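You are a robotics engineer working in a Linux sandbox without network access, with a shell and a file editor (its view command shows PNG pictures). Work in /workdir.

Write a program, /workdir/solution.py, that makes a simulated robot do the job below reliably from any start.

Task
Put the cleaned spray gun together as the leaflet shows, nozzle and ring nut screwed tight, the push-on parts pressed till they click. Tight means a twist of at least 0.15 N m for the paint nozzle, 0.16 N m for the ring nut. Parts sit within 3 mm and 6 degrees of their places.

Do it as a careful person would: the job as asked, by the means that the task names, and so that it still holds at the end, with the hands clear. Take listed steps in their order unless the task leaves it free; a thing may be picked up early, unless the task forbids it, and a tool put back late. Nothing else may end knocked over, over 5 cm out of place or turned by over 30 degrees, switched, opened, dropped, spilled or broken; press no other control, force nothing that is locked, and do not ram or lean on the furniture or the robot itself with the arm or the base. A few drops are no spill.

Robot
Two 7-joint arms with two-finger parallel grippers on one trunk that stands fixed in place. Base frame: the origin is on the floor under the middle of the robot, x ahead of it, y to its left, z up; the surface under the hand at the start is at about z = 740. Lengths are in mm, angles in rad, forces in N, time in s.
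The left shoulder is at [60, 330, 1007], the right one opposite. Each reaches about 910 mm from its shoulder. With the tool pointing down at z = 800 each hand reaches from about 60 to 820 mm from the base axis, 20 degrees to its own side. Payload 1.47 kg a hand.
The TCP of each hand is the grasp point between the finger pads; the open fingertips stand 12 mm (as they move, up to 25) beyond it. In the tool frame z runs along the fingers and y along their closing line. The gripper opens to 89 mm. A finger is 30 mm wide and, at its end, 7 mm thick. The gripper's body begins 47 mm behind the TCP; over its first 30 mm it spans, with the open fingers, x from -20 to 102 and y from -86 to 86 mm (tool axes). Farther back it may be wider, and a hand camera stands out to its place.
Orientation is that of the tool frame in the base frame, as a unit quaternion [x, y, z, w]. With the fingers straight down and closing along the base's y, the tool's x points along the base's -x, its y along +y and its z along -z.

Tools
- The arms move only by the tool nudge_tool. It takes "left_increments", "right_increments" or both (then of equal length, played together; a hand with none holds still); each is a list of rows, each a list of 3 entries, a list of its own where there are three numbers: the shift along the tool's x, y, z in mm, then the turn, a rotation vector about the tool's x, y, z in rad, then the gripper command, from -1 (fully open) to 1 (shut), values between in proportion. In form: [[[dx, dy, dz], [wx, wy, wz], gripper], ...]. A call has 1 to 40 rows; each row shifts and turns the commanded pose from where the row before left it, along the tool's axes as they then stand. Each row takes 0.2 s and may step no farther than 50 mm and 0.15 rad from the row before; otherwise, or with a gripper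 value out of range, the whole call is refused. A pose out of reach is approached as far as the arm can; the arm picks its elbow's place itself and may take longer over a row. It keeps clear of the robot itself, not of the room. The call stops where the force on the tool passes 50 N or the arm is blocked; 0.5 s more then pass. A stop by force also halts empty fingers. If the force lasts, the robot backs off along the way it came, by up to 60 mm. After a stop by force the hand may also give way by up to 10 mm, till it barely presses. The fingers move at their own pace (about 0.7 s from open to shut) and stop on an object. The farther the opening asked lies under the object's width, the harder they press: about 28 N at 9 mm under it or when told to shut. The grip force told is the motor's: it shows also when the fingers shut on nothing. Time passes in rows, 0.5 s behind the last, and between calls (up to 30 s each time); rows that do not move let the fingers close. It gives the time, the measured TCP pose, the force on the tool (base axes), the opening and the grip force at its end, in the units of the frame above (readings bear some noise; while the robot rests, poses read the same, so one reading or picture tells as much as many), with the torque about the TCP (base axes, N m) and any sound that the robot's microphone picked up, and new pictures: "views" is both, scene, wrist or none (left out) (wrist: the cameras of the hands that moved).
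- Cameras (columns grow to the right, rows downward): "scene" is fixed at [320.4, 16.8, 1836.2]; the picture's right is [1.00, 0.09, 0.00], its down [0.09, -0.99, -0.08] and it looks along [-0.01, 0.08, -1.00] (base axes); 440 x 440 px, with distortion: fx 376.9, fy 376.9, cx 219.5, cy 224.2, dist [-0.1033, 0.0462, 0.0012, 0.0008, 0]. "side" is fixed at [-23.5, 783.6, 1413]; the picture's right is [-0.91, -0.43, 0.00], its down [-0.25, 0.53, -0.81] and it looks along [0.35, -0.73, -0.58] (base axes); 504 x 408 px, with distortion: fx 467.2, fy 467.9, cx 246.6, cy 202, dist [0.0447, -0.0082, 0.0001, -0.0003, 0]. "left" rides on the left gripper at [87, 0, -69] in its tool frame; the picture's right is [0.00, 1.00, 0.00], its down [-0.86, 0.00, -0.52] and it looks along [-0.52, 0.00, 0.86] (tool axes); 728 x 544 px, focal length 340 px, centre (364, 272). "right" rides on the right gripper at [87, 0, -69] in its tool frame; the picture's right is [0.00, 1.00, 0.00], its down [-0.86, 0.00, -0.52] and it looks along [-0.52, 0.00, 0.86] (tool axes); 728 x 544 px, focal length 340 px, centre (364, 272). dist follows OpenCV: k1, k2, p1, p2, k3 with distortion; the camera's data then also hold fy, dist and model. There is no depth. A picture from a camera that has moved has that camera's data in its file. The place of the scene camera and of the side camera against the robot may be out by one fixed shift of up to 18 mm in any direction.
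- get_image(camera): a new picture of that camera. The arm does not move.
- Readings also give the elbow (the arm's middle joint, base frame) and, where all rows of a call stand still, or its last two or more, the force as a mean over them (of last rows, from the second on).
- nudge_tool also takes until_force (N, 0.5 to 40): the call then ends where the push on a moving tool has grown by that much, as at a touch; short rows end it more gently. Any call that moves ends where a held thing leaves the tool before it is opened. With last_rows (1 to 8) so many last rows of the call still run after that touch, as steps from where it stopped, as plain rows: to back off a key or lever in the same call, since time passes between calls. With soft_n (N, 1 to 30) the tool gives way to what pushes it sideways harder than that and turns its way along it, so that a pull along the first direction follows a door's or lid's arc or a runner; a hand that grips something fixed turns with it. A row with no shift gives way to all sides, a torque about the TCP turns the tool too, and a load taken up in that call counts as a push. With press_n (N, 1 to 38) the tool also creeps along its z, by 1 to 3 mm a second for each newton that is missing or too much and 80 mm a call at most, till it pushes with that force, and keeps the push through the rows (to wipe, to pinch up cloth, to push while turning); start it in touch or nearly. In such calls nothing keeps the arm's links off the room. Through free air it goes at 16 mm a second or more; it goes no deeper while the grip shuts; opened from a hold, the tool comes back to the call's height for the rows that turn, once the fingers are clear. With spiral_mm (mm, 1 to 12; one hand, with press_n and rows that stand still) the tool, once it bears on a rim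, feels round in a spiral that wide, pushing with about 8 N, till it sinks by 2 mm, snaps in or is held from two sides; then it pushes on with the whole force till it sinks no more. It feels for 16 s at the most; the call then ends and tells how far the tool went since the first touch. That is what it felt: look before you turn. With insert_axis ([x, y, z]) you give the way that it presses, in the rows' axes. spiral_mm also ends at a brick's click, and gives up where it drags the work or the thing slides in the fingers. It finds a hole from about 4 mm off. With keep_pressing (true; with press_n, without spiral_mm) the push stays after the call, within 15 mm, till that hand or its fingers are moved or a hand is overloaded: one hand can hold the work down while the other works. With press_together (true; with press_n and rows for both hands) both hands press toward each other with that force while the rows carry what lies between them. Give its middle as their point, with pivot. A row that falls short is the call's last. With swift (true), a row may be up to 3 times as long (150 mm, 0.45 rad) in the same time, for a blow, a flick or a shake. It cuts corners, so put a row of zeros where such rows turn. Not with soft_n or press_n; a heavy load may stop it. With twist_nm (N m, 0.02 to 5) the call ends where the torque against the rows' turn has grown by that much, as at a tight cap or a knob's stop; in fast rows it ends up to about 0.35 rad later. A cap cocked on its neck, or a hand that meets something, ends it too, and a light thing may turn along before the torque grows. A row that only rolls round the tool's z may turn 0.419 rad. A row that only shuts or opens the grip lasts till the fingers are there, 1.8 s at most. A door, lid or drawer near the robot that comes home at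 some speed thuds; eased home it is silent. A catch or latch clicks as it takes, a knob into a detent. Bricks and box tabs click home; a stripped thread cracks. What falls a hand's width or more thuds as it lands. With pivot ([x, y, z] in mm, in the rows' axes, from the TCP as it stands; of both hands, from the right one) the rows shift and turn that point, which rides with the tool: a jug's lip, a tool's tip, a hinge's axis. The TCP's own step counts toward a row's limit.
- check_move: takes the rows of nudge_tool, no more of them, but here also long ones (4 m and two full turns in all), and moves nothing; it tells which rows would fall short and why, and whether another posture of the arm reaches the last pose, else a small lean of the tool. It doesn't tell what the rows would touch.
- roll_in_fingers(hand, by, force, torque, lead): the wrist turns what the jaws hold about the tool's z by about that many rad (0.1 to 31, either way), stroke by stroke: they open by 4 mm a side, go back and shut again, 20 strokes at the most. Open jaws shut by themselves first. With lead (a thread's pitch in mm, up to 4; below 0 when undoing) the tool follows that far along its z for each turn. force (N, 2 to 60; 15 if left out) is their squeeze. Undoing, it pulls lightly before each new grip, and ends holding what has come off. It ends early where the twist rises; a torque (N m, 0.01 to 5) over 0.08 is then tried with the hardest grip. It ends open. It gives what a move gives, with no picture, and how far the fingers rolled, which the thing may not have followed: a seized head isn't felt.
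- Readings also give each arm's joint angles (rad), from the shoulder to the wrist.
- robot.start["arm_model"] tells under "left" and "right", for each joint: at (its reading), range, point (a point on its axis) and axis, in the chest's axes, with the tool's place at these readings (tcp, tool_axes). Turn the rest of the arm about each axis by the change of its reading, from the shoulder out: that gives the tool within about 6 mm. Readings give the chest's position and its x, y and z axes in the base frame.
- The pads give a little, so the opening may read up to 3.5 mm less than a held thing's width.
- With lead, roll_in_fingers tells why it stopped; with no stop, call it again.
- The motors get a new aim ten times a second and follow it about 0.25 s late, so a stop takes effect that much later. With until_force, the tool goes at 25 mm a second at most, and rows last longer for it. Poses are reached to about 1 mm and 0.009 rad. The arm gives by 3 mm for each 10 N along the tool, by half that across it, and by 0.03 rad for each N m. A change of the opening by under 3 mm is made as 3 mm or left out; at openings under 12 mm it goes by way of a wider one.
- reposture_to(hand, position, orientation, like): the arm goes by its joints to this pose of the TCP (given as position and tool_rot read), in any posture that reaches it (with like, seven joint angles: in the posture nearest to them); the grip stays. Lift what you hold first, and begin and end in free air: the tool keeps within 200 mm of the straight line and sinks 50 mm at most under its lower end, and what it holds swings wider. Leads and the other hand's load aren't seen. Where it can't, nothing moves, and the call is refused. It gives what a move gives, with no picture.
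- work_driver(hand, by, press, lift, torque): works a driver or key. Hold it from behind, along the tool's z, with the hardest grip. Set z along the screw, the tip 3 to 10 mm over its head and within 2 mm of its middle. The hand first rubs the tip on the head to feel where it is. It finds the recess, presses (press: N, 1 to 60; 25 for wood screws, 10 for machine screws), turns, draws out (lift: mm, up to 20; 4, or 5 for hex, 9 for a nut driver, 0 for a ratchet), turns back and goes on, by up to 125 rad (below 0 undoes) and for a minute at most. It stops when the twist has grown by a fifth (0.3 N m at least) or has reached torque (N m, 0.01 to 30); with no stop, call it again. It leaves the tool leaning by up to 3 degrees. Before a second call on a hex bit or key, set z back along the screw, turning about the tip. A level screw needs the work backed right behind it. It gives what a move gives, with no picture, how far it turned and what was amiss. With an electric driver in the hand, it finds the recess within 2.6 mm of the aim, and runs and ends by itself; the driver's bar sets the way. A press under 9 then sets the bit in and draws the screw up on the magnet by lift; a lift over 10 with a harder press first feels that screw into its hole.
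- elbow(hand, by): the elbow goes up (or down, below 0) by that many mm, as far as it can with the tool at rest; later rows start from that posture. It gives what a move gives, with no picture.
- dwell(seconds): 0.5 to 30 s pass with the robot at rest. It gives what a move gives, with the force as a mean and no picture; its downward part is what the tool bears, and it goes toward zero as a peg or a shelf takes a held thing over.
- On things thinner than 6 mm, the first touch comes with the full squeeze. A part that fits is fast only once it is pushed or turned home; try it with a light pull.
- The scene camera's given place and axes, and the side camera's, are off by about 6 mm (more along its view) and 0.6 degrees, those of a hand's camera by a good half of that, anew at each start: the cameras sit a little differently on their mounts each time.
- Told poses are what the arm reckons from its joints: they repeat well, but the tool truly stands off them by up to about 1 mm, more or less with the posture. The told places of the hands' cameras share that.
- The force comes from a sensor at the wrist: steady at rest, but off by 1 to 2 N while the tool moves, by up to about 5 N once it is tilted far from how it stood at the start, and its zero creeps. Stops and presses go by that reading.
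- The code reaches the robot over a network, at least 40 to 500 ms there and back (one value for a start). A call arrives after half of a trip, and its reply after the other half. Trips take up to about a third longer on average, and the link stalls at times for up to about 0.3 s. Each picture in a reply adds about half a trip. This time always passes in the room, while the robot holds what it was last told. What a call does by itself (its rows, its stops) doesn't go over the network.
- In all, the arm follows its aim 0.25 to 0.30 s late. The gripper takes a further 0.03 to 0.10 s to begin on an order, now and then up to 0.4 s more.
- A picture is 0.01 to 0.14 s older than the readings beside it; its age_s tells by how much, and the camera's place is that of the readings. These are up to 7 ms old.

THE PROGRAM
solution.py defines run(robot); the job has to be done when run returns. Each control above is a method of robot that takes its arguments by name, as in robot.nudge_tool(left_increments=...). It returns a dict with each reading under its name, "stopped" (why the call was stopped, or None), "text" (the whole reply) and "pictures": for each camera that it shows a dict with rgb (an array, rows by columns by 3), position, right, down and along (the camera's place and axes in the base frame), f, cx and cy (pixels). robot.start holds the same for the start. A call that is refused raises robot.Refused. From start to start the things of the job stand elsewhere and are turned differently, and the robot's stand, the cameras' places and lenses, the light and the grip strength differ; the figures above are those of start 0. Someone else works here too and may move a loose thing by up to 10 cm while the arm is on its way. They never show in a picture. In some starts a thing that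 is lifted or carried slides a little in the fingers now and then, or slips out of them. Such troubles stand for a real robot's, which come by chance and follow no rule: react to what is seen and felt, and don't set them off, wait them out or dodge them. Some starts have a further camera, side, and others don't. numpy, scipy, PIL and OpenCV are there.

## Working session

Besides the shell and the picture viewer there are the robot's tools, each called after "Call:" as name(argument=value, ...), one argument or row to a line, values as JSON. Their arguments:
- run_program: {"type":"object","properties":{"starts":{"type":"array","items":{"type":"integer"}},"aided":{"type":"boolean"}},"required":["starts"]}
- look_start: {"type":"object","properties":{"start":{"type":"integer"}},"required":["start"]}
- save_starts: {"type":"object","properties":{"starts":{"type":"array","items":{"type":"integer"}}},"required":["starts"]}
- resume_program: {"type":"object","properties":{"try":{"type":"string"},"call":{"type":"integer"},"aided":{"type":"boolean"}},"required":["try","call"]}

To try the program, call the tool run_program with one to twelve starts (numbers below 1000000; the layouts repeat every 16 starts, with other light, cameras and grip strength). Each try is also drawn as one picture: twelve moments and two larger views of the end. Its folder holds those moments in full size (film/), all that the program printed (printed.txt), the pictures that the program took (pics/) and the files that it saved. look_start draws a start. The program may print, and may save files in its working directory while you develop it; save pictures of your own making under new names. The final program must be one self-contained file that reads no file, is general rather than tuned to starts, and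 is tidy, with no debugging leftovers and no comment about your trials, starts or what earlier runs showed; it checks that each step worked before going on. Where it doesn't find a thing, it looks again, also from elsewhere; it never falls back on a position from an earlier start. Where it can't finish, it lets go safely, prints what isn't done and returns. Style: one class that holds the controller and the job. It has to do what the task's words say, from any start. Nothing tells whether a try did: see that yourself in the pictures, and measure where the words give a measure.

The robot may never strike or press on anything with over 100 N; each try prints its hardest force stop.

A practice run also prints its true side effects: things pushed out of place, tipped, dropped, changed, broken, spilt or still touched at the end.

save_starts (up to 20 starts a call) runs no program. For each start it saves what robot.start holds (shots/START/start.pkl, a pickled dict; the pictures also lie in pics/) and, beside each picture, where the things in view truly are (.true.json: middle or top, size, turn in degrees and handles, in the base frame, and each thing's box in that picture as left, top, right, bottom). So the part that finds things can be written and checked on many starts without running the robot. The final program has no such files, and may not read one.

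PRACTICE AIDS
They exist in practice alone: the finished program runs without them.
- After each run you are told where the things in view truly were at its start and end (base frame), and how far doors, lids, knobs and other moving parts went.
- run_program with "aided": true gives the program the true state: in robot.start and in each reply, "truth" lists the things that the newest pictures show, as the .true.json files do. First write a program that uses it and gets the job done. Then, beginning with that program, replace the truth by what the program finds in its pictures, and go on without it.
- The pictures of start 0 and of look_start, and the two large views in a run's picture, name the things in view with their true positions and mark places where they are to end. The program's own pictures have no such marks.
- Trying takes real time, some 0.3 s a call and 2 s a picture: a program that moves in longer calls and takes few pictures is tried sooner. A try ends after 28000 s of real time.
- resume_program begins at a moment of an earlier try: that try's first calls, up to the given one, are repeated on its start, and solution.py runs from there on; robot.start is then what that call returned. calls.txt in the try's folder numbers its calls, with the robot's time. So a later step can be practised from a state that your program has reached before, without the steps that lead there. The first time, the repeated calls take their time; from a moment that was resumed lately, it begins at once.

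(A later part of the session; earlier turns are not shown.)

```bash
cd /workdir; cat src/h_planning.py src/j_job.py src/z_run.py; cat devbase.py tmp/full.py
```

```text
    # ------------------------------------------------------------ planning

    def floor(self):
        return placed(TABLE + MATS + HOLDERS + GUN_REST[:1], self.gun)

    def obstacles(self, without=None):
        shape = placed(hull(GUN[:4]) + GUN_REST[1:] + NEIGHBOURS, self.gun) + self.leaflet
        for name, pose in {**self.loose, **self.fitted}.items():
            if name != without:
                shape += placed(hull(PARTS[name].shape), pose)
        return shape

    def awkwardness(self, hand, tool):
        """A cost for a leaning tool, a wrist near its stop or the shoulder, a reach across, and a pose that failed."""
        lean = lean_of(tool)
        twist = np.degrees(abs(wrap(lean_and_azimuth(tool)[1] - self.bearing(hand, tool))))
        across = tool[1, 3] * (-1 if hand == "left" else 1)
        folded = 280 - norm(self.wrist(hand, tool))
        failed = sum(other == hand and norm(old[:3, 3] - tool[:3, 3]) < 70 and norm(turn_of(inv(old) @ tool)) < 0.35
                     for other, old in self.failed)
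        return (lean / 12 + (lean / 35) ** 2 + twist / 300 + (max(twist - 110, 0) / 25) ** 2 + 3 * failed
                + max(across + 50, 0) / 150 + (max(folded, 0) / 35) ** 2)

    def seatings(self, hand, name, held):
        """Yield (cost, tool pose) for letting go of a held part on the gun, cheapest first."""
        part = PARTS[name]
        seat = self.gun @ part.seat @ frame((0, 0, part.short))
        poses = [seat, seat @ frame(turn=np.pi * UP)] if name == CAP else spun(seat)
        tools = [pose @ inv(held) for pose in poses]
        solids = packed(self.obstacles(name) + self.floor())

        def cost(tool):
            way = [shifted(tool, back * seat[:3, 2]) for back in (16 if name == GASKET else 5, part.lead + 15)] + [backed(tool, RETREAT)]
            return crowding(clearance(solids, way, part.width + 8)), tool

        return cheapest([(self.awkwardness(hand, tool), tool) for tool in tools if lean_of(tool) < 100], cost)

    def free_spot(self, name):
        """A level place on the bench with room all round."""
        spots = apply(self.gun, [(x, y, 0) for x in range(-160, 121, 20) for y in range(-180, 401, 20)])
        around = (spots[:, None] + (length_of(name) / 2 + 25) * circle(12) + 40 * UP).reshape(-1, 3)
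        heights = 40 - distances(packed(self.floor()), around, 45).reshape(len(spots), -1)
        room = distances(packed(self.obstacles(name) + placed(HOLDERS, self.gun)), spots + 20 * UP, 90)
        best = (room - 50 * np.ptp(heights, axis=1) - 0.03 * norm(spots - self.gun[:3, 3], axis=1)).argmax()
        return spots[best] + heights[best].max() * UP

    def layings(self, hand, name, held, spot):
        """Yield (cost, tool pose) for setting a held part down at a spot, as near to its seat's bearing as may be."""
        part = PARTS[name]
        radius, length = radius_of(name), length_of(name)
        poses = [frame(spot + radius * UP, (0, 0, yaw)) @ frame(turn=(np.pi / 2, 0, 0)) @ frame(-length / 2 * UP)
                 for yaw in radians(np.arange(0, 360, 45))] if name != SEAL else []
        poses += [frame(spot)] if name not in (GASKET, TUBE) else []
        options = []
        for pose in poses:
            turn = angle_between(pose[:3, 2], (self.gun @ part.seat)[:3, 2])
            tools = [turned_pose @ inv(held) for turned_pose in spun(pose)]
            options += [(self.awkwardness(hand, tool) + (14 if self.laid_down else 2) * turn, tool)
                        for tool in tools if tool[2, 2] < -0.45]
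        solids, floor = packed(self.obstacles(name)), packed(self.floor())

        def cost(tool):
            if clearance(floor, [shifted(tool, UP)], part.width + 6) < 0:
                return np.inf, None
            return crowding(clearance(solids, [tool, backed(tool, RETREAT)], part.width + 10)), tool

        return cheapest(options, cost)

    def lift(self, name, tool, pose, solids):
        """The cost and the shifts of the freest way to lift a part: off its seat, or up and back along the tool."""
        if self.over_its_seat(name, pose):
            seat = self.gun @ PARTS[name].seat
            return 0, [max(PARTS[name].lead + 6 - (inv(seat) @ pose)[2, 3], 3) * seat[:3, 2]]
        load, ways = apply(pose, skin(name))[::5], []
        for rise in (12, 3, 25):
            shifts = [rise * UP - back * tool[:3, 2] for back in (0, 10, 20, 35, 55)]
            gap = distances(solids, (load + np.array(shifts)[:, None]).reshape(-1, 3), 2).min()
            room = min(clearance(solids, [shifted(tool, by) for by in shifts[1:]], PARTS[name].width), max(6 + 2 * gap, 1.5))
            ways.append((crowding(room), len(ways), shifts[::4]))
            if room > 7:
                break
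        return min(ways)[::2]

    def grasps(self, name, direct):
        """Yield (cost, (hand, grasp, hold, goal)) for a loose part, best first; goal: on the gun if direct."""
        part, pose = PARTS[name], self.loose[name]
        shape = self.obstacles(name) + ([] if self.in_holder(name, pose) else placed(HOLDERS, self.gun))
        solids, floor, everything = packed(shape), packed(self.floor()), packed(shape + self.floor())
        middle, spot = middle_of(name, pose)[None], None if direct else self.free_spot(name)

        @lru_cache(None)
        def onward(hand, held):
            held = np.reshape(held, (4, 4))
            goals = self.seatings(hand, name, held) if direct else self.layings(hand, name, held, spot)
            return next(goals, (np.inf, None))

        def cost(option):
            hand, slant, turned_pose = option
            index = firmest_hold(name, turned_pose, slant, everything, direct)
            if index is None:
                return np.inf, None
            held, firmness = holds(name, slant)[0][index], holds(name, slant)[1][index]
            tool = turned_pose @ inv(held)
            hover = backed(tool, HOVER)
            way = [backed(tool, by) for by in (0, 20, 40)] + [shifted(hover, up * UP) for up in (0, 40, 80, 140)]
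            extra = crowding(clearance(solids, way, part.width + 10))
            if extra == np.inf or clearance(floor, [backed(tool, 4)], part.width + 10) < 1:
                return np.inf, None
            extra += self.lift(name, tool, turned_pose, everything)[0]
            extra += 8 * (1 - firmness) + 3 * hidden(shape, middle, (hover @ MOUNT)[:3, 3])[0]
            extra += 30 * ((tool @ MOUNT)[2, 3] < middle[0, 2] + 20)
            held = inv(tool) @ pose if name == CAP else held
            further, goal = onward(hand, tuple(held.flat))
            return extra + further, (hand, tool, held, goal)

        options = []
        for slant in (0, 180, 30, 38) if name == GASKET else range(-90, 91, 15) if direct else range(-180, 180, 15):
            for turned_pose in spun(pose):
                tool = turned_pose @ inv(holds(name, slant)[0][0])
                if lean_of(tool) < 62:
                    options += [(self.awkwardness(hand, tool), (hand, slant, turned_pose)) for hand in HANDS]
        return cheapest(options, cost)

    def plan_pick(self, name):
        """The hand, its pose and its hold for taking a part, and whether that hold can put it on the gun; or None."""
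        limits = (40, 55, 60) if self.laid_down or name == SEAL else (16, 30, 60)
        for direct, limit in zip((True, False, True), limits):
            for cost, (hand, tool, held, goal) in islice(self.grasps(name, direct), 25):
                if cost > limit:
                    break
                self.take_over(hand)
                hover = backed(tool, HOVER)
                way = [raised(hover, HIGH), hover, tool, raised(tool, HIGH), raised(goal, HIGH), goal]
                if self.reachable(hand, way + [backed(goal, RETREAT + 15)]):
                    return hand, tool, held, direct
        return None

    def from_above(self, hands, name, point, width, azimuths=radians(np.arange(0, 360, 15)), leans=((0, 0, 0),)):
        """The cost, hand and pose of the handiest tool in reach whose fingers end at a point."""
        solids, floor = packed(self.obstacles(name)), packed(self.floor())
        options = []
        for azimuth, lean in product(azimuths, leans):
            tool = frame(point, lean) @ pointing_down(fingertip(width) * UP, azimuth)
            cost = min(crowding(clearance(solids, [shifted(tool, 3 * UP)], width)), 99)
            cost += 99 * (clearance(floor, [shifted(tool, UP)], width) < 0)
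            options += [(cost + self.awkwardness(hand, tool), hand, tool) for hand in hands]
        options.sort(key=lambda option: option[0])
        for cost, hand, tool in options[:12]:
            self.take_over(hand)
            if cost > 50 or self.reachable(hand, [raised(tool, HIGH), tool]):
                return cost, hand, tool
        return options[0]

    def way_out(self, name, tool):
        """The level shift that drags a part farthest from what hems it in, or None."""
        points = apply(self.loose[name], skin(name))
        middle, floor = points.mean(0), packed(self.floor())
        steps = [(kind, at, figures) for kind, at, figures in self.floor()
                 if apply(at, bounds(kind, figures)[1])[2] > points[:, 2].min() + 3]
        solids = packed(self.obstacles(name) + steps)
        ways = []
        for by in 45 * circle(16):
            gaps = [distances(solids, points + share * by, 20).min() for share in np.linspace(0, 1, 6)]
            if (min(gaps) > min(gaps[0], 2) - 0.2 and distances(floor, middle[None] + 2 * by, 50)[0] < 50
                    and clearance(solids, [shifted(tool, by / 2), shifted(tool, by)], 0) > 2):
                ways.append((gaps[-1] + distances(solids, middle[None] + by + 90 * UP, 150)[0] / 2, len(ways), by))
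        return max(ways, default=[None])[-1]

    def route(self, hand, goal):
        """Waypoints to a goal, by the lowest height at which the hand and its load clear everything."""
        start, hold = self.aim[hand], self.hold
        solids = packed(self.obstacles() + self.floor())
        load = apply(hold.pose, surface(PARTS[hold.name].shape, 6)) if hold else np.zeros((1, 3))

        def room(tool):
            return clearance(solids, [tool], self.width(hand), distances(solids, apply(tool, load), 15).min())

        needed = min(room(start), room(goal)) - 1
        for height in TABLE_HEIGHT + np.arange(135, 340, 25):
            waypoints = [raised(start, height), raised(goal, height), goal]
            if all(room(tool) >= needed for tool in self.path(hand, waypoints, 25, 0.2)):
                break
        return waypoints

    def take_over(self, hand):
        """Give the work to a hand, unwound if its wrist has bent over, and get the other out of its way."""
        self.park(HANDS[hand == "left"])
        if self.reading[hand + "_joint angles"][5] < 0 and not self.hold:
            self.park(hand)
        self.hand = hand

    def go(self, hand, waypoints):
        """Move through free air; an empty hand that falls short is sent to its parking place, to set out afresh."""
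        if not self.move(hand, waypoints, 40):
            self.failed.append((hand, waypoints[-1]))
            if not self.reading["stopped"] and not self.hold:
                self.move(hand, [backed(self.aim[hand], 30)], 15)
                self.park(hand)
            raise Setback("the hand didn't get there")

    def travel(self, hand, goal):
        """Go to a pose by a clear route; where the arm falls short, it sets out afresh from its parking place."""
        self.take_over(hand)
        if not self.move(hand, self.route(hand, goal), 40):
            if self.reading["stopped"]:
                raise Setback("the hand was stopped on its way")
            self.park(hand)
            self.go(hand, self.route(hand, goal))

    # ------------------------------------------------------------ the job

    def set_up(self):
        """Find the gun, learn how both cameras sit, and look the bench over."""
        self.take_over("left")
        self.grip("left", OPEN)
        for position in ((420, 100), (420, -50), (420, 300), (520, 100)):
            self.reposture("left", (*position, 1060), LOOKING)
            view = self.look("left")
            self.gun, score = self.find_gun(view)
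            if score > 0.3:
                break
        else:
            raise Setback("the gun isn't in sight")
        for hand in HANDS:
            self.take_over(hand)
            self.go(hand, [pointing_down(self.gun[:3, 3] + 320 * UP, 0)])
            gun = self.calibrate(hand)
            if hand == "left":
                self.gun = gun
                self.find_leaflet(dict(view, pose=view["told"] @ self.correction[hand]))
            else:
                self.offset[hand] = self.gun[:3, 3] - gun[:3, 3]
        self.strayed = dict.fromkeys(PARTS)
        self.search()

    def find(self, name):
        """Make sure of a part's whereabouts; one that was last seen over its seat may have dropped onto it."""
        last = self.strayed.get(name)
        if last is not None and self.over_its_seat(name, last):
            self.travel(self.hand, backed(self.over_seat(self.hand, name, length_of(name), OPEN), RETREAT + 10))
            self.grip(self.hand, OPEN)
            with suppress(Setback):
                self.check_seat(self.hand, name, leeway_of(name))
        self.search()
        if name in self.strayed:
            pose = self.search_gun(name)
            if pose is None:
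                self.vain_searches += 1
                raise Setback("it isn't to be found")
            self.loose[name] = pose
            del self.strayed[name]

    def regroup(self, name):
        """After a setback: see whether the hand still has the part, and lift it clear."""
        hand = self.hand
        try:
            view = self.look(hand)
            if self.hold:
                self.check_grip() if name == SEAL else self.held_in(view)
        except Setback:
            self.grip(hand, max(self.width(hand), PARTS[name].width) + 9)
        if not self.hold and self.aim[hand][2, 3] < HIGH:
            self.move(hand, [backed(self.aim[hand], 30)], 15)

    def mount(self, name):
        """Get one part onto the gun and fast, each time taking the step that its state asks for."""
        self.doubted, self.misses, self.failed, self.vain_searches = [], [], [], 0
        self.laid_down = self.clicked = False
        setback = "it takes too many steps"
        for _ in range(STEPS):
            try:
                if name in self.fitted:
                    return self.make_fast(self.hand, name)
                if self.hold:
                    self.put_on(self.hand)
                elif name in self.strayed:
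                    self.find(name)
                elif name == SEAL:
                    self.pick_seal()
                else:
                    self.pick(name)
            except Setback as error:
                setback = error
                print('SETBACK', name, error)
                self.regroup(name)
                if self.vain_searches == 3:
                    break
        raise Setback(f"{name}: {setback}")

    def stand_clear(self):
        """Set down what is still held and take both hands away."""
        if self.hold:
            try:
                self.lay_down(self.hand)
            except Setback:
                self.regroup(self.hold.name if self.hold else next(iter(PARTS)))
        for hand in (self.hand, HANDS[self.hand == "left"]):
            self.park(hand)

    def assemble(self):
        try:
            self.set_up()
            for name in PARTS:
                self.mount(name)
                self.done.append(name)
            print("The spray gun is put together.")
        except (Setback, self.robot.Refused) as error:
            print(f"Stopped ({error}). Not done: {', '.join(name for name in PARTS if name not in self.done)}.")
        self.stand_clear()


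def run(robot):
    Assembler(robot).assemble()
import os,pickle,sys,time,traceback
np.set_printoptions(suppress=True,precision=2,linewidth=200)
class Dev(Assembler):
    n=0; calls=0; verbose=True
    def __init__(s,robot):
        s.out=sys.stdout; sys.stdout=open('log.txt','w',buffering=1); os.makedirs('my',exist_ok=True); s.t0=time.time()
        robot.start.setdefault('arm_model',None)
        super().__init__(robot)
    def look(s,hand,tag=''):
        v=super().look(hand); p=s.reading['pictures'][hand]; s.truth=s.reading.get('truth'); s.n+=1
        q=dict(p); q['rgb']=None
        tag=tag or '_'+sys._getframe(1).f_code.co_name+'_'+getattr(s,'now','')
        name=f'my/{s.n:03d}{tag}'
        cv2.imwrite(name+'.png',np.asarray(p['rgb'])[:,:,::-1])
        pickle.dump(dict(pic=q,truth=s.truth,hand=hand,width=s.width(hand),offset=s.offset[hand],camera=s.camera[hand],correction=s.correction[hand],gun=s.gun,tool=s.tool(hand),loose=dict(s.loose),fitted=dict(s.fitted),held=tuple(s.hold) if s.hold else None,leaflet=s.leaflet,grey=s.grey[hand]),open(name+'.pkl','wb'))
        if s.verbose: print('look',hand,name,'bias',s.bias[hand])
        v['n']=s.n
        return v
    def call(s,name,**k):
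        r=super().call(name,**k); s.calls+=1
        if name not in('get_image',):
            import re
            extra=[l for l in r['text'].split('\n') if not re.match(r'(time|left|right|chest|stops so far)[ _:]',l) and l.strip()]
            if extra: print('   >>',name,' | '.join(extra)[:400])
        return r
    def reachable(s,h,w):
        s.calls+=1; ok=super().reachable(h,w)
        if not ok: print('unreachable',h,[(p[:3,3].round().tolist(),np.degrees(lean_and_azimuth(p)[1]).round()) for p in w[-3:]])
        return ok
    def checkpoint(s,name):
        s.call('dwell',seconds=0.5)
        pickle.dump({k:v for k,v in s.__dict__.items() if k not in('robot','out','reading')},open(f'my/ck_{name}.ck','wb'));print('CHECKPOINT',name,s.calls,s.reading['time'])
    def restore(s,f):
        s.__dict__.update(pickle.load(open(f,'rb')));s.t0=time.time()
    def true(s,name,show=True):
        t=[t for t in s.truth or [] if t['name']==name]
        if t and show: print('TRUTH',name,np.array(t[0]['centre'])-s.gun[:3,3],'foot/top',np.array(t[0]['foot_top_z'])-740,'tilt',t[0]['tilt'],'yaw',t[0]['yaw'])
        return t[0] if t else None
    def move(s,h,w,*a,**k):
        ok=super().move(h,w,*a,**k)
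        if s.verbose or not ok: print('move',h,ok,w[-1][:3,3],s.tool(h)[:3,3]-w[-1][:3,3],s.force(h),k or '',s.reading['stopped'] or '',s.reading[h+'_joint angles'] if not ok else '')
        return ok
    def grip(s,h,w):
        r=super().grip(h,w)
        if s.verbose: print('grip',h,round(w,1),r,s.reading[h+'_grasp_force'],s.force(h))
        return r
class Full(Dev):
    def cmp(s,name,pose,tag):
        t=s.true(name,False)
        if t: print('  CMP',tag,name,'err',middle_of(name,pose)-t['centre'],'tilt est %.1f true %.1f'%(np.degrees(angle_between(pose[:3,2],UP)),t['tilt']))
    def mount(s,name):
        s.now=name.split()[1]; print('=====',name,'t=%.0f real=%.0f'%(s.reading['time'],time.time()-s.t0)); s.checkpoint(s.now)
        super().mount(name)
    def plan_pick(s,name):
        t=time.time(); r=super().plan_pick(name)
        if r is None: print("  plan: none %.1fs"%(time.time()-t)); return r
        h,tool,held,direct=r
        print('  plan',name,h,'direct',direct,'lean %.0f az %.0f'%(lean_of(tool),np.degrees(lean_and_azimuth(tool)[1])),'held',held[:3,3],held[:3,2],'%.1fs'%(time.time()-t)); return r
    def close_on(s,h,name,held):
        s.cmp(name,s.loose[name],'located'); super().close_on(h,name,held); s.cmp(name,s.tool(h)@s.hold.pose,'gripped w=%.1f s0=%.2f'%(s.width(h),s.hold.score))
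    def held_in(s,v):
        old=s.hold; p=super().held_in(v)
        if s.hold is not old: print('  SLID',(s.hold.pose-old.pose)[:3,3],'%.1f deg'%np.degrees(angle_between(s.hold.pose[:3,2],old.pose[:3,2])))
        s.cmp(s.hold.name,p,'held w=%.1f s0=%.2f'%(s.width(s.hand),s.hold.score)); return p
    def on_seat(s,name,v):
        t=s.true(name,False)
        if t: print('  TRUE seat miss',np.array(t['centre'])-middle_of(name,s.gun@PARTS[name].seat),'tilt',t['tilt'],'yaw',t['yaw'])
        return super().on_seat(name,v)
    def search(s):
        if s.strayed: print('  SEARCH',list(s.strayed))
        super().search()
    def set_up(s):
        super().set_up(); print('gun',s.gun[:3,3],turn_of(s.gun)*1000,'offset',s.offset['right'],'leaflet',bool(s.leaflet))
def run(robot):
    j=Full(robot)
    try:
        if RESUME:
            j.restore(RESUME[0]); j.reading=dict(robot.start); j.done=list(j.fitted)
            if 'grey' not in pickle.load(open(RESUME[0],'rb')): j.grey={'left':np.float32([160,162,160]),'right':np.float32([155,150,137])}
            for name in PARTS:
                if name not in j.done and name.split()[1] not in RESUME[1:]: j.mount(name); j.done.append(name)
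                elif name not in j.done: break
            j.stand_clear()
        else: j.assemble()
    except Exception: traceback.print_exc(file=sys.stdout)
    print('END t=%.0f real=%.0f'%(j.reading['time'],time.time()-j.t0))
    sys.stdout=j.out
    L=[l.strip()[:90] for l in open('log.txt') if l.startswith(('SETBACK','Stopped','The spray','END','Traceback'))]
    print(' | '.join(dict.fromkeys(L)).replace('SETBACK ','')[-500:])
RESUME=None
```

```bash
cd /workdir; sed -n 1,250p src/i_handling.py
```

```text
    # ------------------------------------------------------------ taking and holding

    def approach(self, hand, name, tool, width):
        """Come up to a grasp, looking at the part on the way; gives the grasp as the part really lies."""
        pose = planned = self.loose[name]
        views = [self.overlook(hand, middle_of(name, pose))]
        self.watch(views[0], pose[:3, 3])
        self.grip(hand, width)
        for back in (HOVER, 25):
            self.go(hand, self.route(hand, backed(tool, back)) if back == HOVER else [backed(tool, back)])
            views.append(self.look(hand))
            self.watch(views[-1], pose[:3, 3])
            cover = self.cover(name)
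            starts = pose, sweep(PARTS[name].shape, pose, views, 7.5, cover)[0]
            found = [self.locate(name, start, views) for start in starts]
            if name not in ENDS_ALIKE and name not in DARK_BAND:
                other_way, score = self.locate(name, reversed_pose(name, found[1][0]), views)
                found.append((other_way, score - 0.02))
            self.loose[name] = max(found, key=lambda item: item[1] + overlap(name, item[0], views, cover) / 2)[0]
            tool, pose = onto(pose, self.loose[name]) @ tool, self.loose[name]
            if norm(pose[:3, 3] - planned[:3, 3]) > 5 or angle_between(pose[:3, 2], planned[:3, 2]) > 0.15:
                raise Setback("it doesn't lie as planned")
        return tool

    def pick(self, name):
        """Take a loose part, if need be in a hold that only serves to lay it down another way."""
        part, pose = PARTS[name], self.loose[name]
        free = not self.in_holder(name, pose) and not self.over_its_seat(name, pose)
        plan = None if free and self.times_missed(name, pose) == 2 else self.plan_pick(name)
        if plan is None and free:
            return self.drag_out(name)
        if plan is None:
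            self.miss(name, pose)
            raise Setback("there is no way to take it")
        hand, tool, held, direct = plan
        self.loose[name] = tool @ held
        lift = self.lift(name, tool, self.loose[name], packed(self.obstacles(name) + self.floor()))[1]
        if self.over_its_seat(name, self.loose[name]):
            self.take_over(hand)
            self.grip(hand, part.width + 10)
            self.go(hand, self.route(hand, backed(tool, HOVER)) + [backed(tool, 20)])
        else:
            tool = self.approach(hand, name, tool, part.width + 10)
        by_wall = name == GASKET and abs(held[1, 2]) < 0.7
        if name == GASKET and free and not by_wall:    # it sags on its rim
            tool = backed(tool, -1.2 * (1 + self.times_missed(name, pose)))
        if not self.move(hand, [tool], 4, until_force=3):
            self.miss(name, self.loose[name])
            raise Setback("the fingers met something")
        if by_wall:    # lying flat, it holds only if its whole wall is gripped
            self.touch_down(hand, 0.4)
        self.close_on(hand, name, held)
        self.tries = 3 * direct
        if not self.move(hand, [shifted(self.aim[hand], by) for by in lift], 3 if name == SEAL else 12):
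            raise Setback("it can't be lifted")
        self.held_in(self.look(hand))

    def touch_down(self, hand, spare):
        """Lower the fingertips till they meet the bench, and lift them again by a little."""
        self.move(hand, [shifted(self.aim[hand], -7 * UP)], 0.6, until_force=2)
        self.look(hand)
        self.move(hand, [shifted(self.aim[hand], spare * UP)])

    def drag_out(self, name):
        """Draw a part that can't be gripped where it lies into the open, with the fingertips on top of it."""
        points = apply(self.loose[name], skin(name))
        crest = points[points[:, 2] > points[:, 2].max() - 1]
        top = (crest.mean(0) + crest[distances(packed(self.obstacles(name)), crest, 90).argmax()]) / 2
        cost, hand, tool = self.from_above(HANDS, name, top, 0, leans=np.vstack([0 * UP, 0.45 * circle(8)]))
        by = self.way_out(name, tool) if cost < 50 else None
        if by is not None:
            tool = shifted(tool, (self.approach(hand, name, tool, 0) - tool)[:3, 3])
        pose = self.loose[name]
        self.miss(name, pose)
        if by is None:
            raise Setback("there is no way to take it")
        if not self.move(hand, [shifted(tool, 4 * UP), shifted(tool, -np.ptp(points[:, 2]) * UP)], 1.5, until_force=2):
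            self.shift(hand, -1.2 * UP)
            print('   pressing', self.force(hand), self.aim[hand][2, 3] - tool[2, 3], by)
            self.move(hand, [shifted(self.aim[hand], by)], 3, until_force=15)
            self.strayed[name] = shifted(pose, by)
        self.move(hand, [backed(self.aim[hand], 6), backed(self.aim[hand], RETREAT)], 5)

    def close_on(self, hand, name, held):
        """Grip a part and see how it sits, while the floor still vouches for its height."""
        part = PARTS[name]
        for width in (part.width - 4.5,) if name == SEAL else (part.width - 3, 0):
            self.grip(hand, width)
        view = self.look(hand)
        expected = inv(view["tool"]) @ self.loose[name]
        grip, axis = np.mean(part.zone) * UP, expected[:3, 2]
        middle = apply(expected, grip) * (1, 0, 1) + apply(held, grip) * (0, 1, 0)
        squared = axis * ((0, 1, 0) if abs(held[1, 2]) > 0.7 else (1, name == SEAL, 1))
        expected = frame(middle, swing(axis, squared)) @ frame(turn=turn_of(expected)) @ frame(-grip)
        cover = self.cover(name)
        pose = fit(part.shape, view["tool"] @ expected, [view], (1, 0.5, 0.05, 0.005, 0.005, 0.02), cover,
                   axes=view["tool"][:3, :3])
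        pose = inv(view["tool"]) @ pose
        self.hold = Hold(name, pose, *self.in_fingers(name, pose, view, cover))
        del self.loose[name]
        self.check_grip()

    def check_grip(self):
        """Give the held part up if it has left the fingers."""
        if self.width(self.hand) < 2.5 or self.reading[self.hand + "_grasp_force"] < 2:
            hold, self.hold = self.hold, None
            self.miss(hold.name, self.tool(self.hand) @ hold.pose)
            raise Setback("it isn't in the fingers")

    def in_fingers(self, name, guess, view, cover=()):
        """A held part's pose in the tool frame as one view gives it, and the view's support for that."""
        shape, axes = PARTS[name].shape, view["tool"][:3, :3]
        leeway = 2, 0.5, 2, 0.1 if name == SEAL else 0.01, 0.15, 0.1 if name == CAP else 0.02
        starts = view["tool"] @ guess, slide(shape, view["tool"] @ guess, view, 10, axes[:, 0], cover)[0]
        fits = [fit(shape, start, [view], leeway, cover, (5, 4, 3, 2, 1.5, 1.5), axes, starts[0]) for start in starts]
        return max(((inv(view["tool"]) @ pose, support(shape, pose, [view], cover)[0]) for pose in fits),
                   key=lambda item: item[1])

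    def held_in(self, view):
        """Where the held part is; follows it if the view shows that it has slid in the fingers."""
        self.check_grip()
        hold = self.hold
        name, part, cover = hold.name, PARTS[hold.name], self.cover(hold.name)
        stayed = support(part.shape, view["tool"] @ hold.seen, [view], cover)[0]
        seen, score = self.in_fingers(name, hold.seen, view, cover)
        if score < min(0.3, 0.7 * hold.score):
            grip = apply(hold.seen, np.mean(part.zone) * UP)
            guesses = [frame(grip + (x, 0, z), (0, turn, 0)) @ frame(-grip) @ hold.seen
                       for x in (-8, 0, 8) for z in (-8, 0, 8) for turn in radians(np.arange(-30, 31, 15))]
            slid = [slide(part.shape, view["tool"] @ guess, view, 14, view["tool"][:3, 0], cover) for guess in guesses]
            fits = [self.in_fingers(name, inv(view["tool"]) @ pose, view, cover)
                    for pose, _ in sorted(slid, key=lambda item: -item[1])[:4]]
            best = max(fits, key=lambda item: item[1])
            seen, score = best if best[1] > max(score + 0.12, 0.38) else (seen, score)
        print('   track stayed %.2f score %.2f' % (stayed, score))
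        if score > stayed + 0.06:
            self.hold = Hold(name, seen @ inv(hold.seen) @ hold.pose, seen, hold.score)
        return view["tool"] @ self.hold.pose

    def let_go(self, hand):
        """Open the fingers and draw back."""
        name, pose = self.hold.name, self.tool(hand) @ self.hold.pose
        self.grip(hand, max(PARTS[name].width, self.width(hand)) + (7 if name == GASKET else 9))
        self.hold, self.strayed[name] = None, pose
        self.move(hand, [backed(self.aim[hand], RETREAT)], 15)

    def lay_down(self, hand):
        """Set the held part down on a free spot."""
        name = self.hold.name
        spot = self.free_spot(name)
        ways = (tool for _, tool in islice(self.layings(hand, name, self.hold.pose, spot), 12)
                if self.reachable(hand, self.route(hand, tool)))
        as_it_is = frame(turn=turn_of(self.aim[hand]))
        lowest = min(apply(as_it_is @ self.hold.pose, skin(name))[:, 2].min(), -30)
        tool = next(ways, shifted(as_it_is, spot - lowest * UP))
        self.travel(hand, shifted(tool, 25 * UP))
        pose = self.held_in(self.look(hand))
        gap = min(apply(pose, skin(name))[:, 2].min() - spot[2], 60)
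        self.move(hand, [shifted(self.aim[hand], -(gap + 15) * UP)], 1.5, until_force=3)
        self.let_go(hand)
        self.laid_down = True

    # ------------------------------------------------------------ putting on

    def seat_in(self, view, name, load):
        """The seat of a part as a view shows the gun; the stem's is wherever the spring has come to stand."""
        shape, cover = list(GUN), placed(GUN_REST, self.gun) + load
        for other, pose in self.fitted.items():
            if other == TUBE:
                shape += placed(PARTS[other].shape, PARTS[other].seat)
            else:
                cover += placed(PARTS[other].shape, pose)
        gun = fit(shape, self.gun, [view], (1, 1, 0.2, 0.002, 0.002, 0.002), cover, (4, 3, 2, 1.5))
        seat = gun @ PARTS[name].seat
        if name == "valve stem":
            top = apply(self.fitted["valve spring"], length_of("valve spring") * UP)
            seat = shifted(seat, (top - self.gun[:3, 3]) * (1, 1, 0))
        return seat

    def bring(self, hand):
        """Carry the held part to its seat's axis."""
        name, part = self.hold.name, PARTS[self.hold.name]
        axis = (self.gun @ part.seat)[:3, 2]
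        for _, tool in islice(self.seatings(hand, name, self.hold.pose), 12):
            goal = shifted(tool, (part.lead + 16 - part.short) * axis)
            if self.reachable(hand, self.route(hand, goal) + [tool, backed(tool, RETREAT + 15)]):
                return self.travel(hand, goal)
        self.lay_down(hand)
        raise Setback("it can't be put on as it is held")

    def line_up(self, hand):
        """Set the held part square to its seat and just clear of the gun; gives the seat."""
        name, part, planned = self.hold.name, PARTS[self.hold.name], self.hold.pose
        for _ in range(5):
            view = self.look(hand)
            pose = self.held_in(view)
            if angle_between(planned[:3, 2], self.hold.pose[:3, 2]) > 0.2 and name != SEAL:
                raise Setback("it has turned in the fingers")
            seat = self.seat_in(view, name, placed(part.shape, pose))
            goal = seat @ frame((0, 0, part.lead + 4))
            if name == GASKET:    # it is hung on a little high, so that the finger clears the flange
                goal = shifted(goal, max(PINCH[2, 3] + 0.5 - self.hold.pose[2, 3], 0.5) * -view["tool"][:3, 2])
            correction = onto(pose, goal)
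            if name == CAP:
                yaw = wrap(turn_of(inv(goal) @ correction @ pose)[2], np.pi)
                correction = goal @ frame(turn=-yaw * UP) @ inv(goal) @ correction
            self.go(hand, [correction @ self.aim[hand]])
            if norm(goal[:3, 3] - pose[:3, 3]) < 1.0:
                break
        return seat

    def height(self, hand, seat):
        """How far the held part is over its seat."""
        return (inv(seat) @ self.tool(hand) @ self.hold.pose)[2, 3]

    def insert(self, hand, seat):
        """Lead the held part in till it bears, feeling for the way where it lands on a rim; tells whether it is in."""
        name, part, axis = self.hold.name, PARTS[self.hold.name], seat[:3, 2]
        goal = shifted(self.aim[hand], (part.short - 2 - self.height(hand, seat)) * axis)
        self.move(hand, [goal], 1.0, until_force=3 if name == SEAL else 7)
        self.held_in(self.look(hand))
        if self.height(hand, seat) > part.guided:
            self.call("nudge_tool", **{hand + "_increments": self.rows(hand, [np.eye(4)] * 3)}, press_n=10,
                      spiral_mm=4, insert_axis=(-axis @ self.aim[hand][:3, :3]).tolist())
            pose = self.held_in(self.look(hand))
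            if name == TUBE:
                self.move(hand, [onto(pose, frame(pose[:3, 3], turn_of(seat))) @ self.aim[hand]], 2)
        print('   inserted to %.1f of' % self.height(hand, seat), part.guided, self.force(hand))
        return self.height(hand, seat) <= part.guided

    def push(self, hand, way, force):
        """Push along a direction, step by step, till a click or the force is reached, and ease off."""
        start, at, unloaded = self.aim[hand], self.tool(hand)[:3, 3], self.force(hand)
        gone = 0.0
        for _ in range(25):
            if self.clicked or (unloaded - self.force(hand)) @ way > force or gone > 9 or not self.shift(hand, 1.3 * way):
                break
            gone = (self.tool(hand)[:3, 3] - at) @ way
        print('   pushed %.1f' % gone, self.force(hand), self.clicked)
        self.move(hand, [shifted(start, (gone - 0.5) * way)], 5)

    def put_on(self, hand):
        """Put the held part on the gun and see that it sits there, or lay it down if this hold won't do."""
        name = self.hold.name
        if not self.tries:
            return self.lay_down(hand)
        self.tries -= 1
        if name != SEAL:
            self.bring(hand)
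```

```bash
cd /workdir; sed -n 251,470p src/i_handling.py; cat tmp/drop.py; cat f g
```

```text
        seat = self.line_up(hand)
        went_on = self.insert(hand, seat)
        if went_on and name in (TUBE, STRAINER):
            self.push(hand, -seat[:3, 2], 26)
            went_on = self.clicked or self.tries < 2
        if not went_on and not self.clicked:
            self.move(hand, [shifted(self.aim[hand], (PARTS[name].lead + 12 - self.height(hand, seat)) * seat[:3, 2])], 5)
            raise Setback("it doesn't go on")
        self.let_go(hand)
        self.check_seat(hand, name, leeway_of(name))

    def on_seat(self, name, views):
        """The pose on or askew over its seat in which the views show a part best, their support, and the seat."""
        part, cover, coloured = PARTS[name], self.cover(name), TINTS[name] is not GREY and name not in DARK_BAND
        seat = self.seat_in(views[0], name, placed(part.shape, self.gun @ part.seat))
        play = 1.5 if name in SLACK else 0.4
        starts = [seat @ frame(height * UP) for height in np.arange(0, max(part.guided, leeway_of(name)) + 6, 3.0)]
        starts += [horns_found(seat, views)] if name == CAP else []
        poses = [fit(part.shape, start, views, (play, play, 3, 0.04, 0.04, 0.1), cover, axes=seat[:3, :3])
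                 for start in starts]
        for pose in askew(name, seat, views) if coloured and len(views) > 1 else []:
            for _ in range(2):
                pose = fit(part.shape, pose, views, (1.5, 1.5, 2, 0.1, 0.1, 0.1), cover)
            poses.append(pose)
        due = {"valve spring": 0.45, STRAINER: 0.1}.get(name, 0.6)
        scores = [support(part.shape, pose, views, cover)[0] - 0.003 * (inv(seat) @ pose)[2, 3]
                  - 0.8 * max(due - colour_share(name, pose, views, cover), 0) for pose in poses]
        return poses[np.argmax(scores)], max(scores), seat

    def check_seat(self, hand, name, leeway):
        """See that a part is on its seat, or no more than the leeway over it; in doubt, look from two more sides."""
        views = [self.look(hand)]
        while True:
            pose, score, seat = self.on_seat(name, views)
            miss = inv(seat) @ pose
            height, tilt = middle_of(name, miss)[2] - length_of(name) / 2, np.degrees(angle_between(miss[:3, 2], UP))
            print('  seat', name, 'score %.2f height %.1f tilt %.1f' % (score, height, tilt), miss[:2, 3], 'yaw', np.degrees(turn_of(miss)[2]).round(1))
            sits = is_seated(name, miss, leeway)
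            if len(views) > 1 or sits and score > 0.42 and name != SEAL:
                break
            views += self.views_round(hand, middle_of(name, seat))
        self.fitted.pop(name, None)
        self.strayed.pop(name, None)
        if score > 0.3 and sits:
            self.fitted[name] = pose
            return
        (self.loose if score > 0.36 else self.strayed)[name] = pose
        raise Setback("it doesn't sit in its place")

    def views_round(self, hand, point):
        """Two slanting views of a point on the gun, from either side."""
        views = []
        for azimuth in self.bearing(hand, pointing_down(point, 0)) + radians([-65, 65]):
            tool = pointing_down(point, azimuth) @ frame((0, 0, -70))
            self.travel(hand, raised(tool, self.gun[2, 3] + 215))
            self.grip(hand, OPEN)
            views.append(self.look(hand))
        return views

    # ------------------------------------------------------------ the seal
    # A grip squashes it flat unless something stands in its hole, and then it keeps its shape.

    def pick_seal(self):
        """Take the seal on from where it is: from its peg to the bench, from there to the stem, then to its seat."""
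        pose = self.loose[SEAL]
        if self.over_its_seat(SEAL, pose):
            return self.pick(SEAL)
        middle = middle_of(SEAL, pose)
        floor = middle - distances(packed(self.floor()), middle[None], 30)[0] * UP
        cost, hand, tool = self.from_above(HANDS, SEAL, floor, 41)
        if cost < 50 and abs(pose[2, 2]) > 0.98 and middle[2] - floor[2] > 1 and not self.in_holder(SEAL, pose):
            self.thread_seal(hand, tool)
        else:
            self.free_seal(pose)

    def free_seal(self, pose):
        """Move the seal to a level place near by, in a grip too light to squash it."""
        middle, axis = middle_of(SEAL, pose), pose[:3, 2] * np.sign(pose[2, 2])
        slope = axis if axis[2] < 0.98 else self.gun[:3, 0]
        _, hand, tool = self.from_above(HANDS, SEAL, middle - 3.5 * UP, 39, np.arctan2(slope[1], slope[0]) + (0, np.pi))
        self.approach(hand, SEAL, tool, 39)
        tool = shifted(tool, middle_of(SEAL, self.loose[SEAL]) - middle)
        solids, floor = packed(self.obstacles(SEAL) + placed(HOLDERS + SCREWS, self.gun)), packed(self.floor())
        options = []
        for step in np.vstack([42 * circle(18), 65 * circle(18)]):
            around = (middle + step) * (1, 1, 0) + 22 * circle(18) + (self.gun[2, 3] + 40) * UP
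            heights = 40 - distances(floor, around, 45)
            goal = shifted(tool, step + (self.gun[2, 3] + heights.max() + 5 - middle[2]) * UP)
            room = clearance(solids, [goal, shifted(tool, step / 2 + 12 * UP)], 41)
            options.append((min(crowding(room), 50) + 5 * np.ptp(heights) + norm(step) / 15, len(options), goal))
        goal = min(options)[2]
        self.move(hand, [tool], 4, until_force=3)
        asked = 31.0
        for _ in range(8):
            self.grip(hand, asked)
            force = self.reading[hand + "_grasp_force"]
            if 0.25 < force < 1.5:
                break
            asked += 0.25 if force > 1 else -0.3
            self.grip(hand, 37)
        lifted = shifted(self.aim[hand], 6 * UP)
        if self.move(hand, [lifted], 2):
            self.move(hand, [raised(goal, lifted[2, 3]), goal], 12)
        self.strayed[SEAL] = shifted(self.loose.pop(SEAL), self.tool(hand)[:3, 3] - tool[:3, 3])
        self.grip(hand, 39)
        self.move(hand, [backed(self.aim[hand], RETREAT)], 15)

    def thread_seal(self, hand, tool):
        """Take the seal off the bench in a firm grip, and let it go round the tip of the stem."""
        middle = middle_of(SEAL, self.loose[SEAL])
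        self.approach(hand, SEAL, tool, 41)
        tool = shifted(tool, middle_of(SEAL, self.loose[SEAL]) - middle)
        self.move(hand, [shifted(tool, 4 * UP)], 4, until_force=3)
        self.touch_down(hand, fingertip(SQUASHED) - fingertip(41) + 0.2)
        self.grip(hand, SQUASHED - 2.5)
        held = frame((0, 0, fingertip(SQUASHED)), (np.pi, 0, 0))
        self.hold, self.tries = Hold(SEAL, held, held, 0.0), 0
        del self.loose[SEAL]
        self.move(hand, [shifted(self.aim[hand], 10 * UP)], 2)
        self.check_grip()
        tip = apply(self.fitted["valve stem"], length_of("valve stem") * UP)
        tool = self.from_above([hand], SEAL, tip - 2.5 * UP, SQUASHED)[2]
        self.travel(hand, shifted(tool, 15 * UP))
        self.check_grip()
        self.move(hand, [tool], 3)
        self.let_go(hand)

    # ------------------------------------------------------------ making fast

    def over_seat(self, hand, name, height, width):
        """A tool pose whose fingers end at a height on the part's axis; beside a level axis they hang down."""
        seat = self.gun @ PARTS[name].seat
        point, axis = apply(seat, height * UP), seat[:3, 2]
        if axis[2] < 0.5:
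            return pointing_down(point + 15 * axis + (fingertip(width) - 7) * UP, np.arctan2(axis[1], axis[0]))
        return self.from_above([hand], name, point, width)[2]

    def press(self, hand, name, force):
        """Press a part home with the fingers."""
        axis, width = (self.gun @ PARTS[name].seat)[:3, 2], PUSH_ON[name]
        tool = self.over_seat(hand, name, length_of(name) + leeway_of(name) + 3, width)
        self.grip(hand, width)
        self.travel(hand, tool)
        self.look(hand)
        self.move(hand, [tool, shifted(tool, -(leeway_of(name) + 5) * axis)], 1.0, until_force=2.5)
        self.push(hand, -axis, force)
        self.move(hand, [shifted(self.aim[hand], 6 * axis)], 5)
        self.move(hand, [backed(self.aim[hand], RETREAT)], 15)
        self.grip(hand, max(width, PARTS[name].width + 9))

    def screw(self, hand, name):
        """Turn a threaded part down till it is tight."""
        part, pitch = PARTS[name], PITCH[name]
        height = (inv(self.gun @ part.seat) @ self.fitted[name])[2, 3]
        tool = self.over_seat(hand, name, height + max(part.ledge[0], 1.5), part.width + 14)
        tool = shifted(tool, (fingertip(part.width) - fingertip(part.width + 14)) * UP)
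        self.grip(hand, part.width + 14)
        self.travel(hand, backed(tool, RETREAT))
        seat = self.seat_in(self.look(hand), name, [])
        self.go(hand, [shifted(tool, seat[:3, 3] - (self.gun @ part.seat)[:3, 3])])
        tight = False
        for _ in range(3):
            reply = self.call("roll_in_fingers", hand=hand, by=14, force=15, torque=TIGHT, lead=pitch)
            tight = "rose to the torque" in str(reply["stopped"])
            if reply["stopped"]:
                break
        self.look(hand)
        self.opening[hand] = part.width + 14
        self.move(hand, [backed(self.aim[hand], RETREAT)], 15)
        if not tight:
            raise Setback("it doesn't get tight")

    def take_gasket_off(self, hand):
        """Draw the gasket to the spigot's end by its rim and take it by its faces, to go on the other way round."""
        seat, width = self.gun @ PARTS[GASKET].seat, 2 * radius_of(GASKET)
        axis, tool = seat[:3, 2], self.over_seat(hand, GASKET, 1.3, width)
        self.grip(hand, width + 10)
        self.travel(hand, backed(tool, RETREAT))
        for by in (6, 9):    # at the spigot's end it goes slack, and follows no farther
            self.move(hand, [tool], 4, until_force=3)
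            self.grip(hand, width - 3)
            self.move(hand, [shifted(self.aim[hand], by * axis)], 1.5, until_force=20)
            self.grip(hand, width + 10)
        self.move(hand, [backed(self.aim[hand], RETREAT + 10)], 15)
        tool = pointing_down(apply(seat, 14.2 * UP) + (PINCH[2, 3] - 0.9) * UP, np.arctan2(axis[0], -axis[1]))
        self.loose[GASKET] = tool @ PINCH
        self.grip(hand, 12)
        self.go(hand, [backed(tool, 25)])
        shift = self.seat_in(self.look(hand), GASKET, [])[:3, 3] - seat[:3, 3]
        self.go(hand, [shifted(backed(tool, 12), shift)])
        self.move(hand, [shifted(tool, shift)], 1.5, until_force=3)
        self.close_on(hand, GASKET, PINCH)
        self.tries = 3
        self.go(hand, [shifted(self.aim[hand], 12 * axis)])

    def make_fast(self, hand, name):
        """Click or screw a part home, as its kind asks; one that won't click is taken off again."""
        if name == SEAL:
            self.press(hand, name, 6)
        elif name in PUSH_ON:
            for _ in range(2):
                if not self.clicked:
                    self.press(hand, name, 32)
            if not self.clicked:
                self.check_seat(hand, name, leeway_of(name))
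                self.loose[name] = self.fitted.pop(name)
                if name == GASKET:
                    self.take_gasket_off(hand)
                raise Setback("it doesn't click")
        elif name in PITCH:
            self.screw(hand, name)
        else:
            return
        self.check_seat(hand, name, 2.0)
exec(open('/workdir/tmp/full.py').read().split('def run(')[0])
class Drop(Full):
    """dev only: lets each listed part fall once while it is carried"""
    pending=False
    def mount(s,name):
        s.pending=name.split()[1] in DROPS
        s.rng=np.random.default_rng(abs(int(s.gun[0,3]*1000))+len(s.done)+SEED)
        super().mount(name)
    def travel(s,h,goal):
        if s.pending and s.hold and sys._getframe(1).f_code.co_name in('bring','thread_seal'):
            s.pending=False; poses=s.path(h,s.route(h,goal),40,0.14)
            k=max(2,int(len(poses)*s.rng.uniform(0.25,0.8))); rows=s.rows(h,poses[:k+2]); old=s.opening[h]
            for r in rows[-2:]: r[2]=float(1-2*(s.width(h)+14)/OPEN)
            s.call('nudge_tool',**{h+'_increments':rows[-40:]}); s.aim[h]=s.tool(h); s.grip(h,0); s.look(h)
            print('  DROPPED at',s.tool(h)[:3,3]-s.gun[:3,3]); s.true(s.hold.name)
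            raise Setback('(drop)')
        super().travel(h,goal)
CHAINS=[['fan knob'],['air filter','filter cover'],list(PARTS)[3:10],[GASKET],[TUBE,STRAINER]]
def run(robot):
    j=Drop(robot);bad=[]
    try:
        if RESUME: j.restore(RESUME[0]); j.reading=dict(robot.start); j.done=list(j.fitted)
        else: j.set_up()
        for chain in CHAINS:
            for name in chain:
                if name in j.done: continue
                if RESUME and name.split()[1] in RESUME[1:]: raise StopIteration
                try: j.mount(name); j.done.append(name)
                except Setback as e:
                    print('FAILED',e); j.true(name); bad.append(str(e)); j.stand_clear(); j.strayed.pop(name,None) if name not in j.loose else 0; break
    except StopIteration: pass
    except Exception: traceback.print_exc(file=sys.stdout); bad.append('CRASH')
    print('END t=%.0f real=%.0f'%(j.reading['time'],time.time()-j.t0))
    sys.stdout=j.out; print('FAILED:',bad,'t=%.0f'%j.reading['time'])
RESUME=None;SEED=6
DROPS=[n.split()[1] for n in PARTS]
#!/bin/bash
# f RUN START [width]
sed -e 's/stopped in row \([0-9]*\) ([a-z]* hand): the force on the tool changed by as much as was asked; the commanded pose now lies on the row.s line, as far along as the tool got/STOP\1/' runs/$1_start$2/log.txt | grep -v -e '^move .* True' -e '^look' -e '^grip' -e 'STOP[0-9]*$' -e "until_force': [0-9.]*} STOP" -e CHECKP -e track -e 'CMP held' -e 'heard: snap$' | awk '!(/watch/ && $NF>0.33)' | cut -c1-${3:-150}
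#!/bin/bash
# g RUN START part : log of one part
./f $1 $2 ${4:-150} | awk -v p="$3" '/^=====/{on=($0 ~ p)} on'
```

```bash
cd /workdir; cat tmp/off.py; cat tmp/t72.py; ls runs | tail -30; grep -n 'FAILED' runs/067_*/log.txt runs/065_*/log.txt | cut -c1-160
```

```text
import sys,pickle,time,glob,os
exec(compile(''.join(open(f).read() for f in sorted(glob.glob('/workdir/src/[a-y]_*.py'))),'src','exec'))
np.set_printoptions(suppress=True,precision=2,linewidth=170)
class R:
    Refused=Exception
    def __init__(s,n): s.start=pickle.load(open(f'/workdir/shots/{n%16}/start.pkl','rb'))
class U(pickle.Unpickler):
    def find_class(s,m,n): return globals()[n] if n=='Hold' else super().find_class(m,n)
def state(run,n,ck):
    j=Assembler(R(n));j.__dict__.update(U(open(f'/workdir/runs/{run}_start{n}/my/ck_{ck}.ck','rb')).load());return j
def show(j,name,k=3):
    for direct in (True,False):
        t=time.time()
        for c,(h,tool,held,goal) in islice(j.grasps(name,direct),k):
            print(' ',direct,'%.1f'%c,h,'lean %.0f az %.0f'%(lean_of(tool),np.degrees(lean_and_azimuth(tool)[1])),'held',held[:3,3],held[:3,2],'goal lean %.0f az %.0f'%(lean_of(goal),np.degrees(lean_and_azimuth(goal)[1])),'%.1fs'%(time.time()-t))
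def load(f):
    d=U(open(f[:-4]+'.pkl','rb')).load();p=dict(d['pic']);p['rgb']=cv2.imread(f[:-4]+'.png')[:,:,::-1]
    v=make_view(p,d.get('offset',np.zeros(3)),d.get('camera',MOUNT),d['correction'],d['width']);v['d']=d
    if 'grey' not in d:
        g=d['gun'];t=apply(g,list(product(range(-220,150,12),range(-390,440,12),[0])));t=t[in_sight(v,t,placed(GUN+GUN_REST+MATS,g))]
        d['grey']=np.median(sample(v['rgb'],project(v,t)[0]),axis=0)
    v['tints']=tints(v,d['grey']);return v
exec(open('/workdir/tmp/off.py').read())
def at(run,n,ck,f):
    j=state(run,n,ck);v=load(glob.glob(f'/workdir/runs/{run}_start{n}/my/{f}_*.png')[0]);j.loose=dict(v['d']['loose']);j.fitted=dict(v['d']['fitted']);j.take_over=lambda h:0;j.reachable=lambda *a:True;return j,v
def stand(j,name,m,axis):
    return frame(j.gun[:3,3]+m,swing(UP,np.array(axis,float)))@frame(-length_of(name)/2*UP)
for n,ck,f,name,m,ax in ((70,'tube','620',TUBE,(152,-216,5.2),(-0.26,0.96,0)),(74,'knob','040','fan knob',(-32.1,37.8,23.4),(0,0,1)),(72,'spring',sorted(glob.glob('/workdir/runs/065_start72/my/*_spring.png'))[8].split('/')[-1][:3],'valve spring',(-53,-1,6.2),(0.08,1,0)),(73,'strainer','315',STRAINER,(-156.5,-296.7,16.75),(-0.96,-0.27,0))):
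    j,v=at('065',n,ck,f); j.loose[name]=stand(j,name,m,ax); print(name); show(j,name,2)
    points=apply(j.loose[name],skin(name)); top=points[points[:,2]>points[:,2].max()-1].mean(0)
    for leans in (np.zeros((1,3)),np.vstack([0*UP,0.45*circle(8)])):
        t=time.time();c,h,tool=j.from_above(HANDS,name,top,0,leans=leans); print('  drag',c,h,lean_of(tool),np.degrees(lean_and_azimuth(tool)[1]),j.way_out(name,tool),time.time()-t)
j,v=at('065',73,'spring','197');j.laid_down=True;show(j,'valve spring')
055_start55
056_start55
057_start55
058_start55
059_start59
060_start59
061_start59
062_start59
063_start55
064_start61
064_start62
064_start63
064_start64
064_start65
064_start66
064_start67
064_start68
065_start69
065_start70
065_start71
065_start72
065_start73
065_start74
066_start73
067_start75
067_start76
067_start77
067_start78
067_start79
067_start80
runs/067_start75/log.txt:1908:FAILED valve stem: it isn't to be found
runs/067_start75/log.txt:2552:FAILED tube strainer: it isn't to be found
runs/067_start76/log.txt:1434:FAILED valve stem: it isn't to be found
runs/067_start76/log.txt:2023:FAILED cup gasket: it isn't to be found
runs/067_start77/log.txt:2270:FAILED cup gasket: it isn't to be found
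runs/067_start78/log.txt:644:FAILED fan knob: the hand didn't get there
runs/067_start78/log.txt:2918:FAILED tube strainer: it isn't to be found
runs/067_start79/log.txt:552:FAILED fan knob: (drop)
runs/067_start79/log.txt:2602:FAILED tube strainer: it isn't to be found
runs/067_start80/log.txt:854:FAILED air filter: it isn't to be found
runs/067_start80/log.txt:1677:FAILED valve spring: there is no way to take it
runs/067_start80/log.txt:2143:FAILED cup gasket: it isn't to be found
runs/067_start80/log.txt:2750:FAILED tube strainer: it isn't to be found
runs/065_start69/log.txt:1657:FAILED air baffle: it isn't to be found
runs/065_start70/log.txt:1994:FAILED air baffle: it isn't to be found
runs/065_start70/log.txt:2330:FAILED cup gasket: it isn't to be found
runs/065_start70/log.txt:2733:FAILED suction tube: it doesn't lie as planned
runs/065_start71/log.txt:1529:FAILED paint nozzle: it isn't to be found
runs/065_start71/log.txt:1897:FAILED cup gasket: it isn't in the fingers
runs/065_start72/log.txt:827:FAILED filter cover: it isn't to be found
runs/065_start72/log.txt:1593:FAILED valve spring: it isn't to be found
runs/065_start72/log.txt:2081:FAILED cup gasket: it isn't to be found
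runs/065_start72/log.txt:2478:FAILED tube strainer: it isn't to be found
runs/065_start73/log.txt:1198:FAILED valve spring: it isn't in the fingers
runs/065_start73/log.txt:1842:FAILED tube strainer: it isn't to be found
runs/065_start74/log.txt:627:FAILED fan knob: it isn't to be found
runs/065_start74/log.txt:1543:FAILED nozzle seal: the hand didn't get there
```

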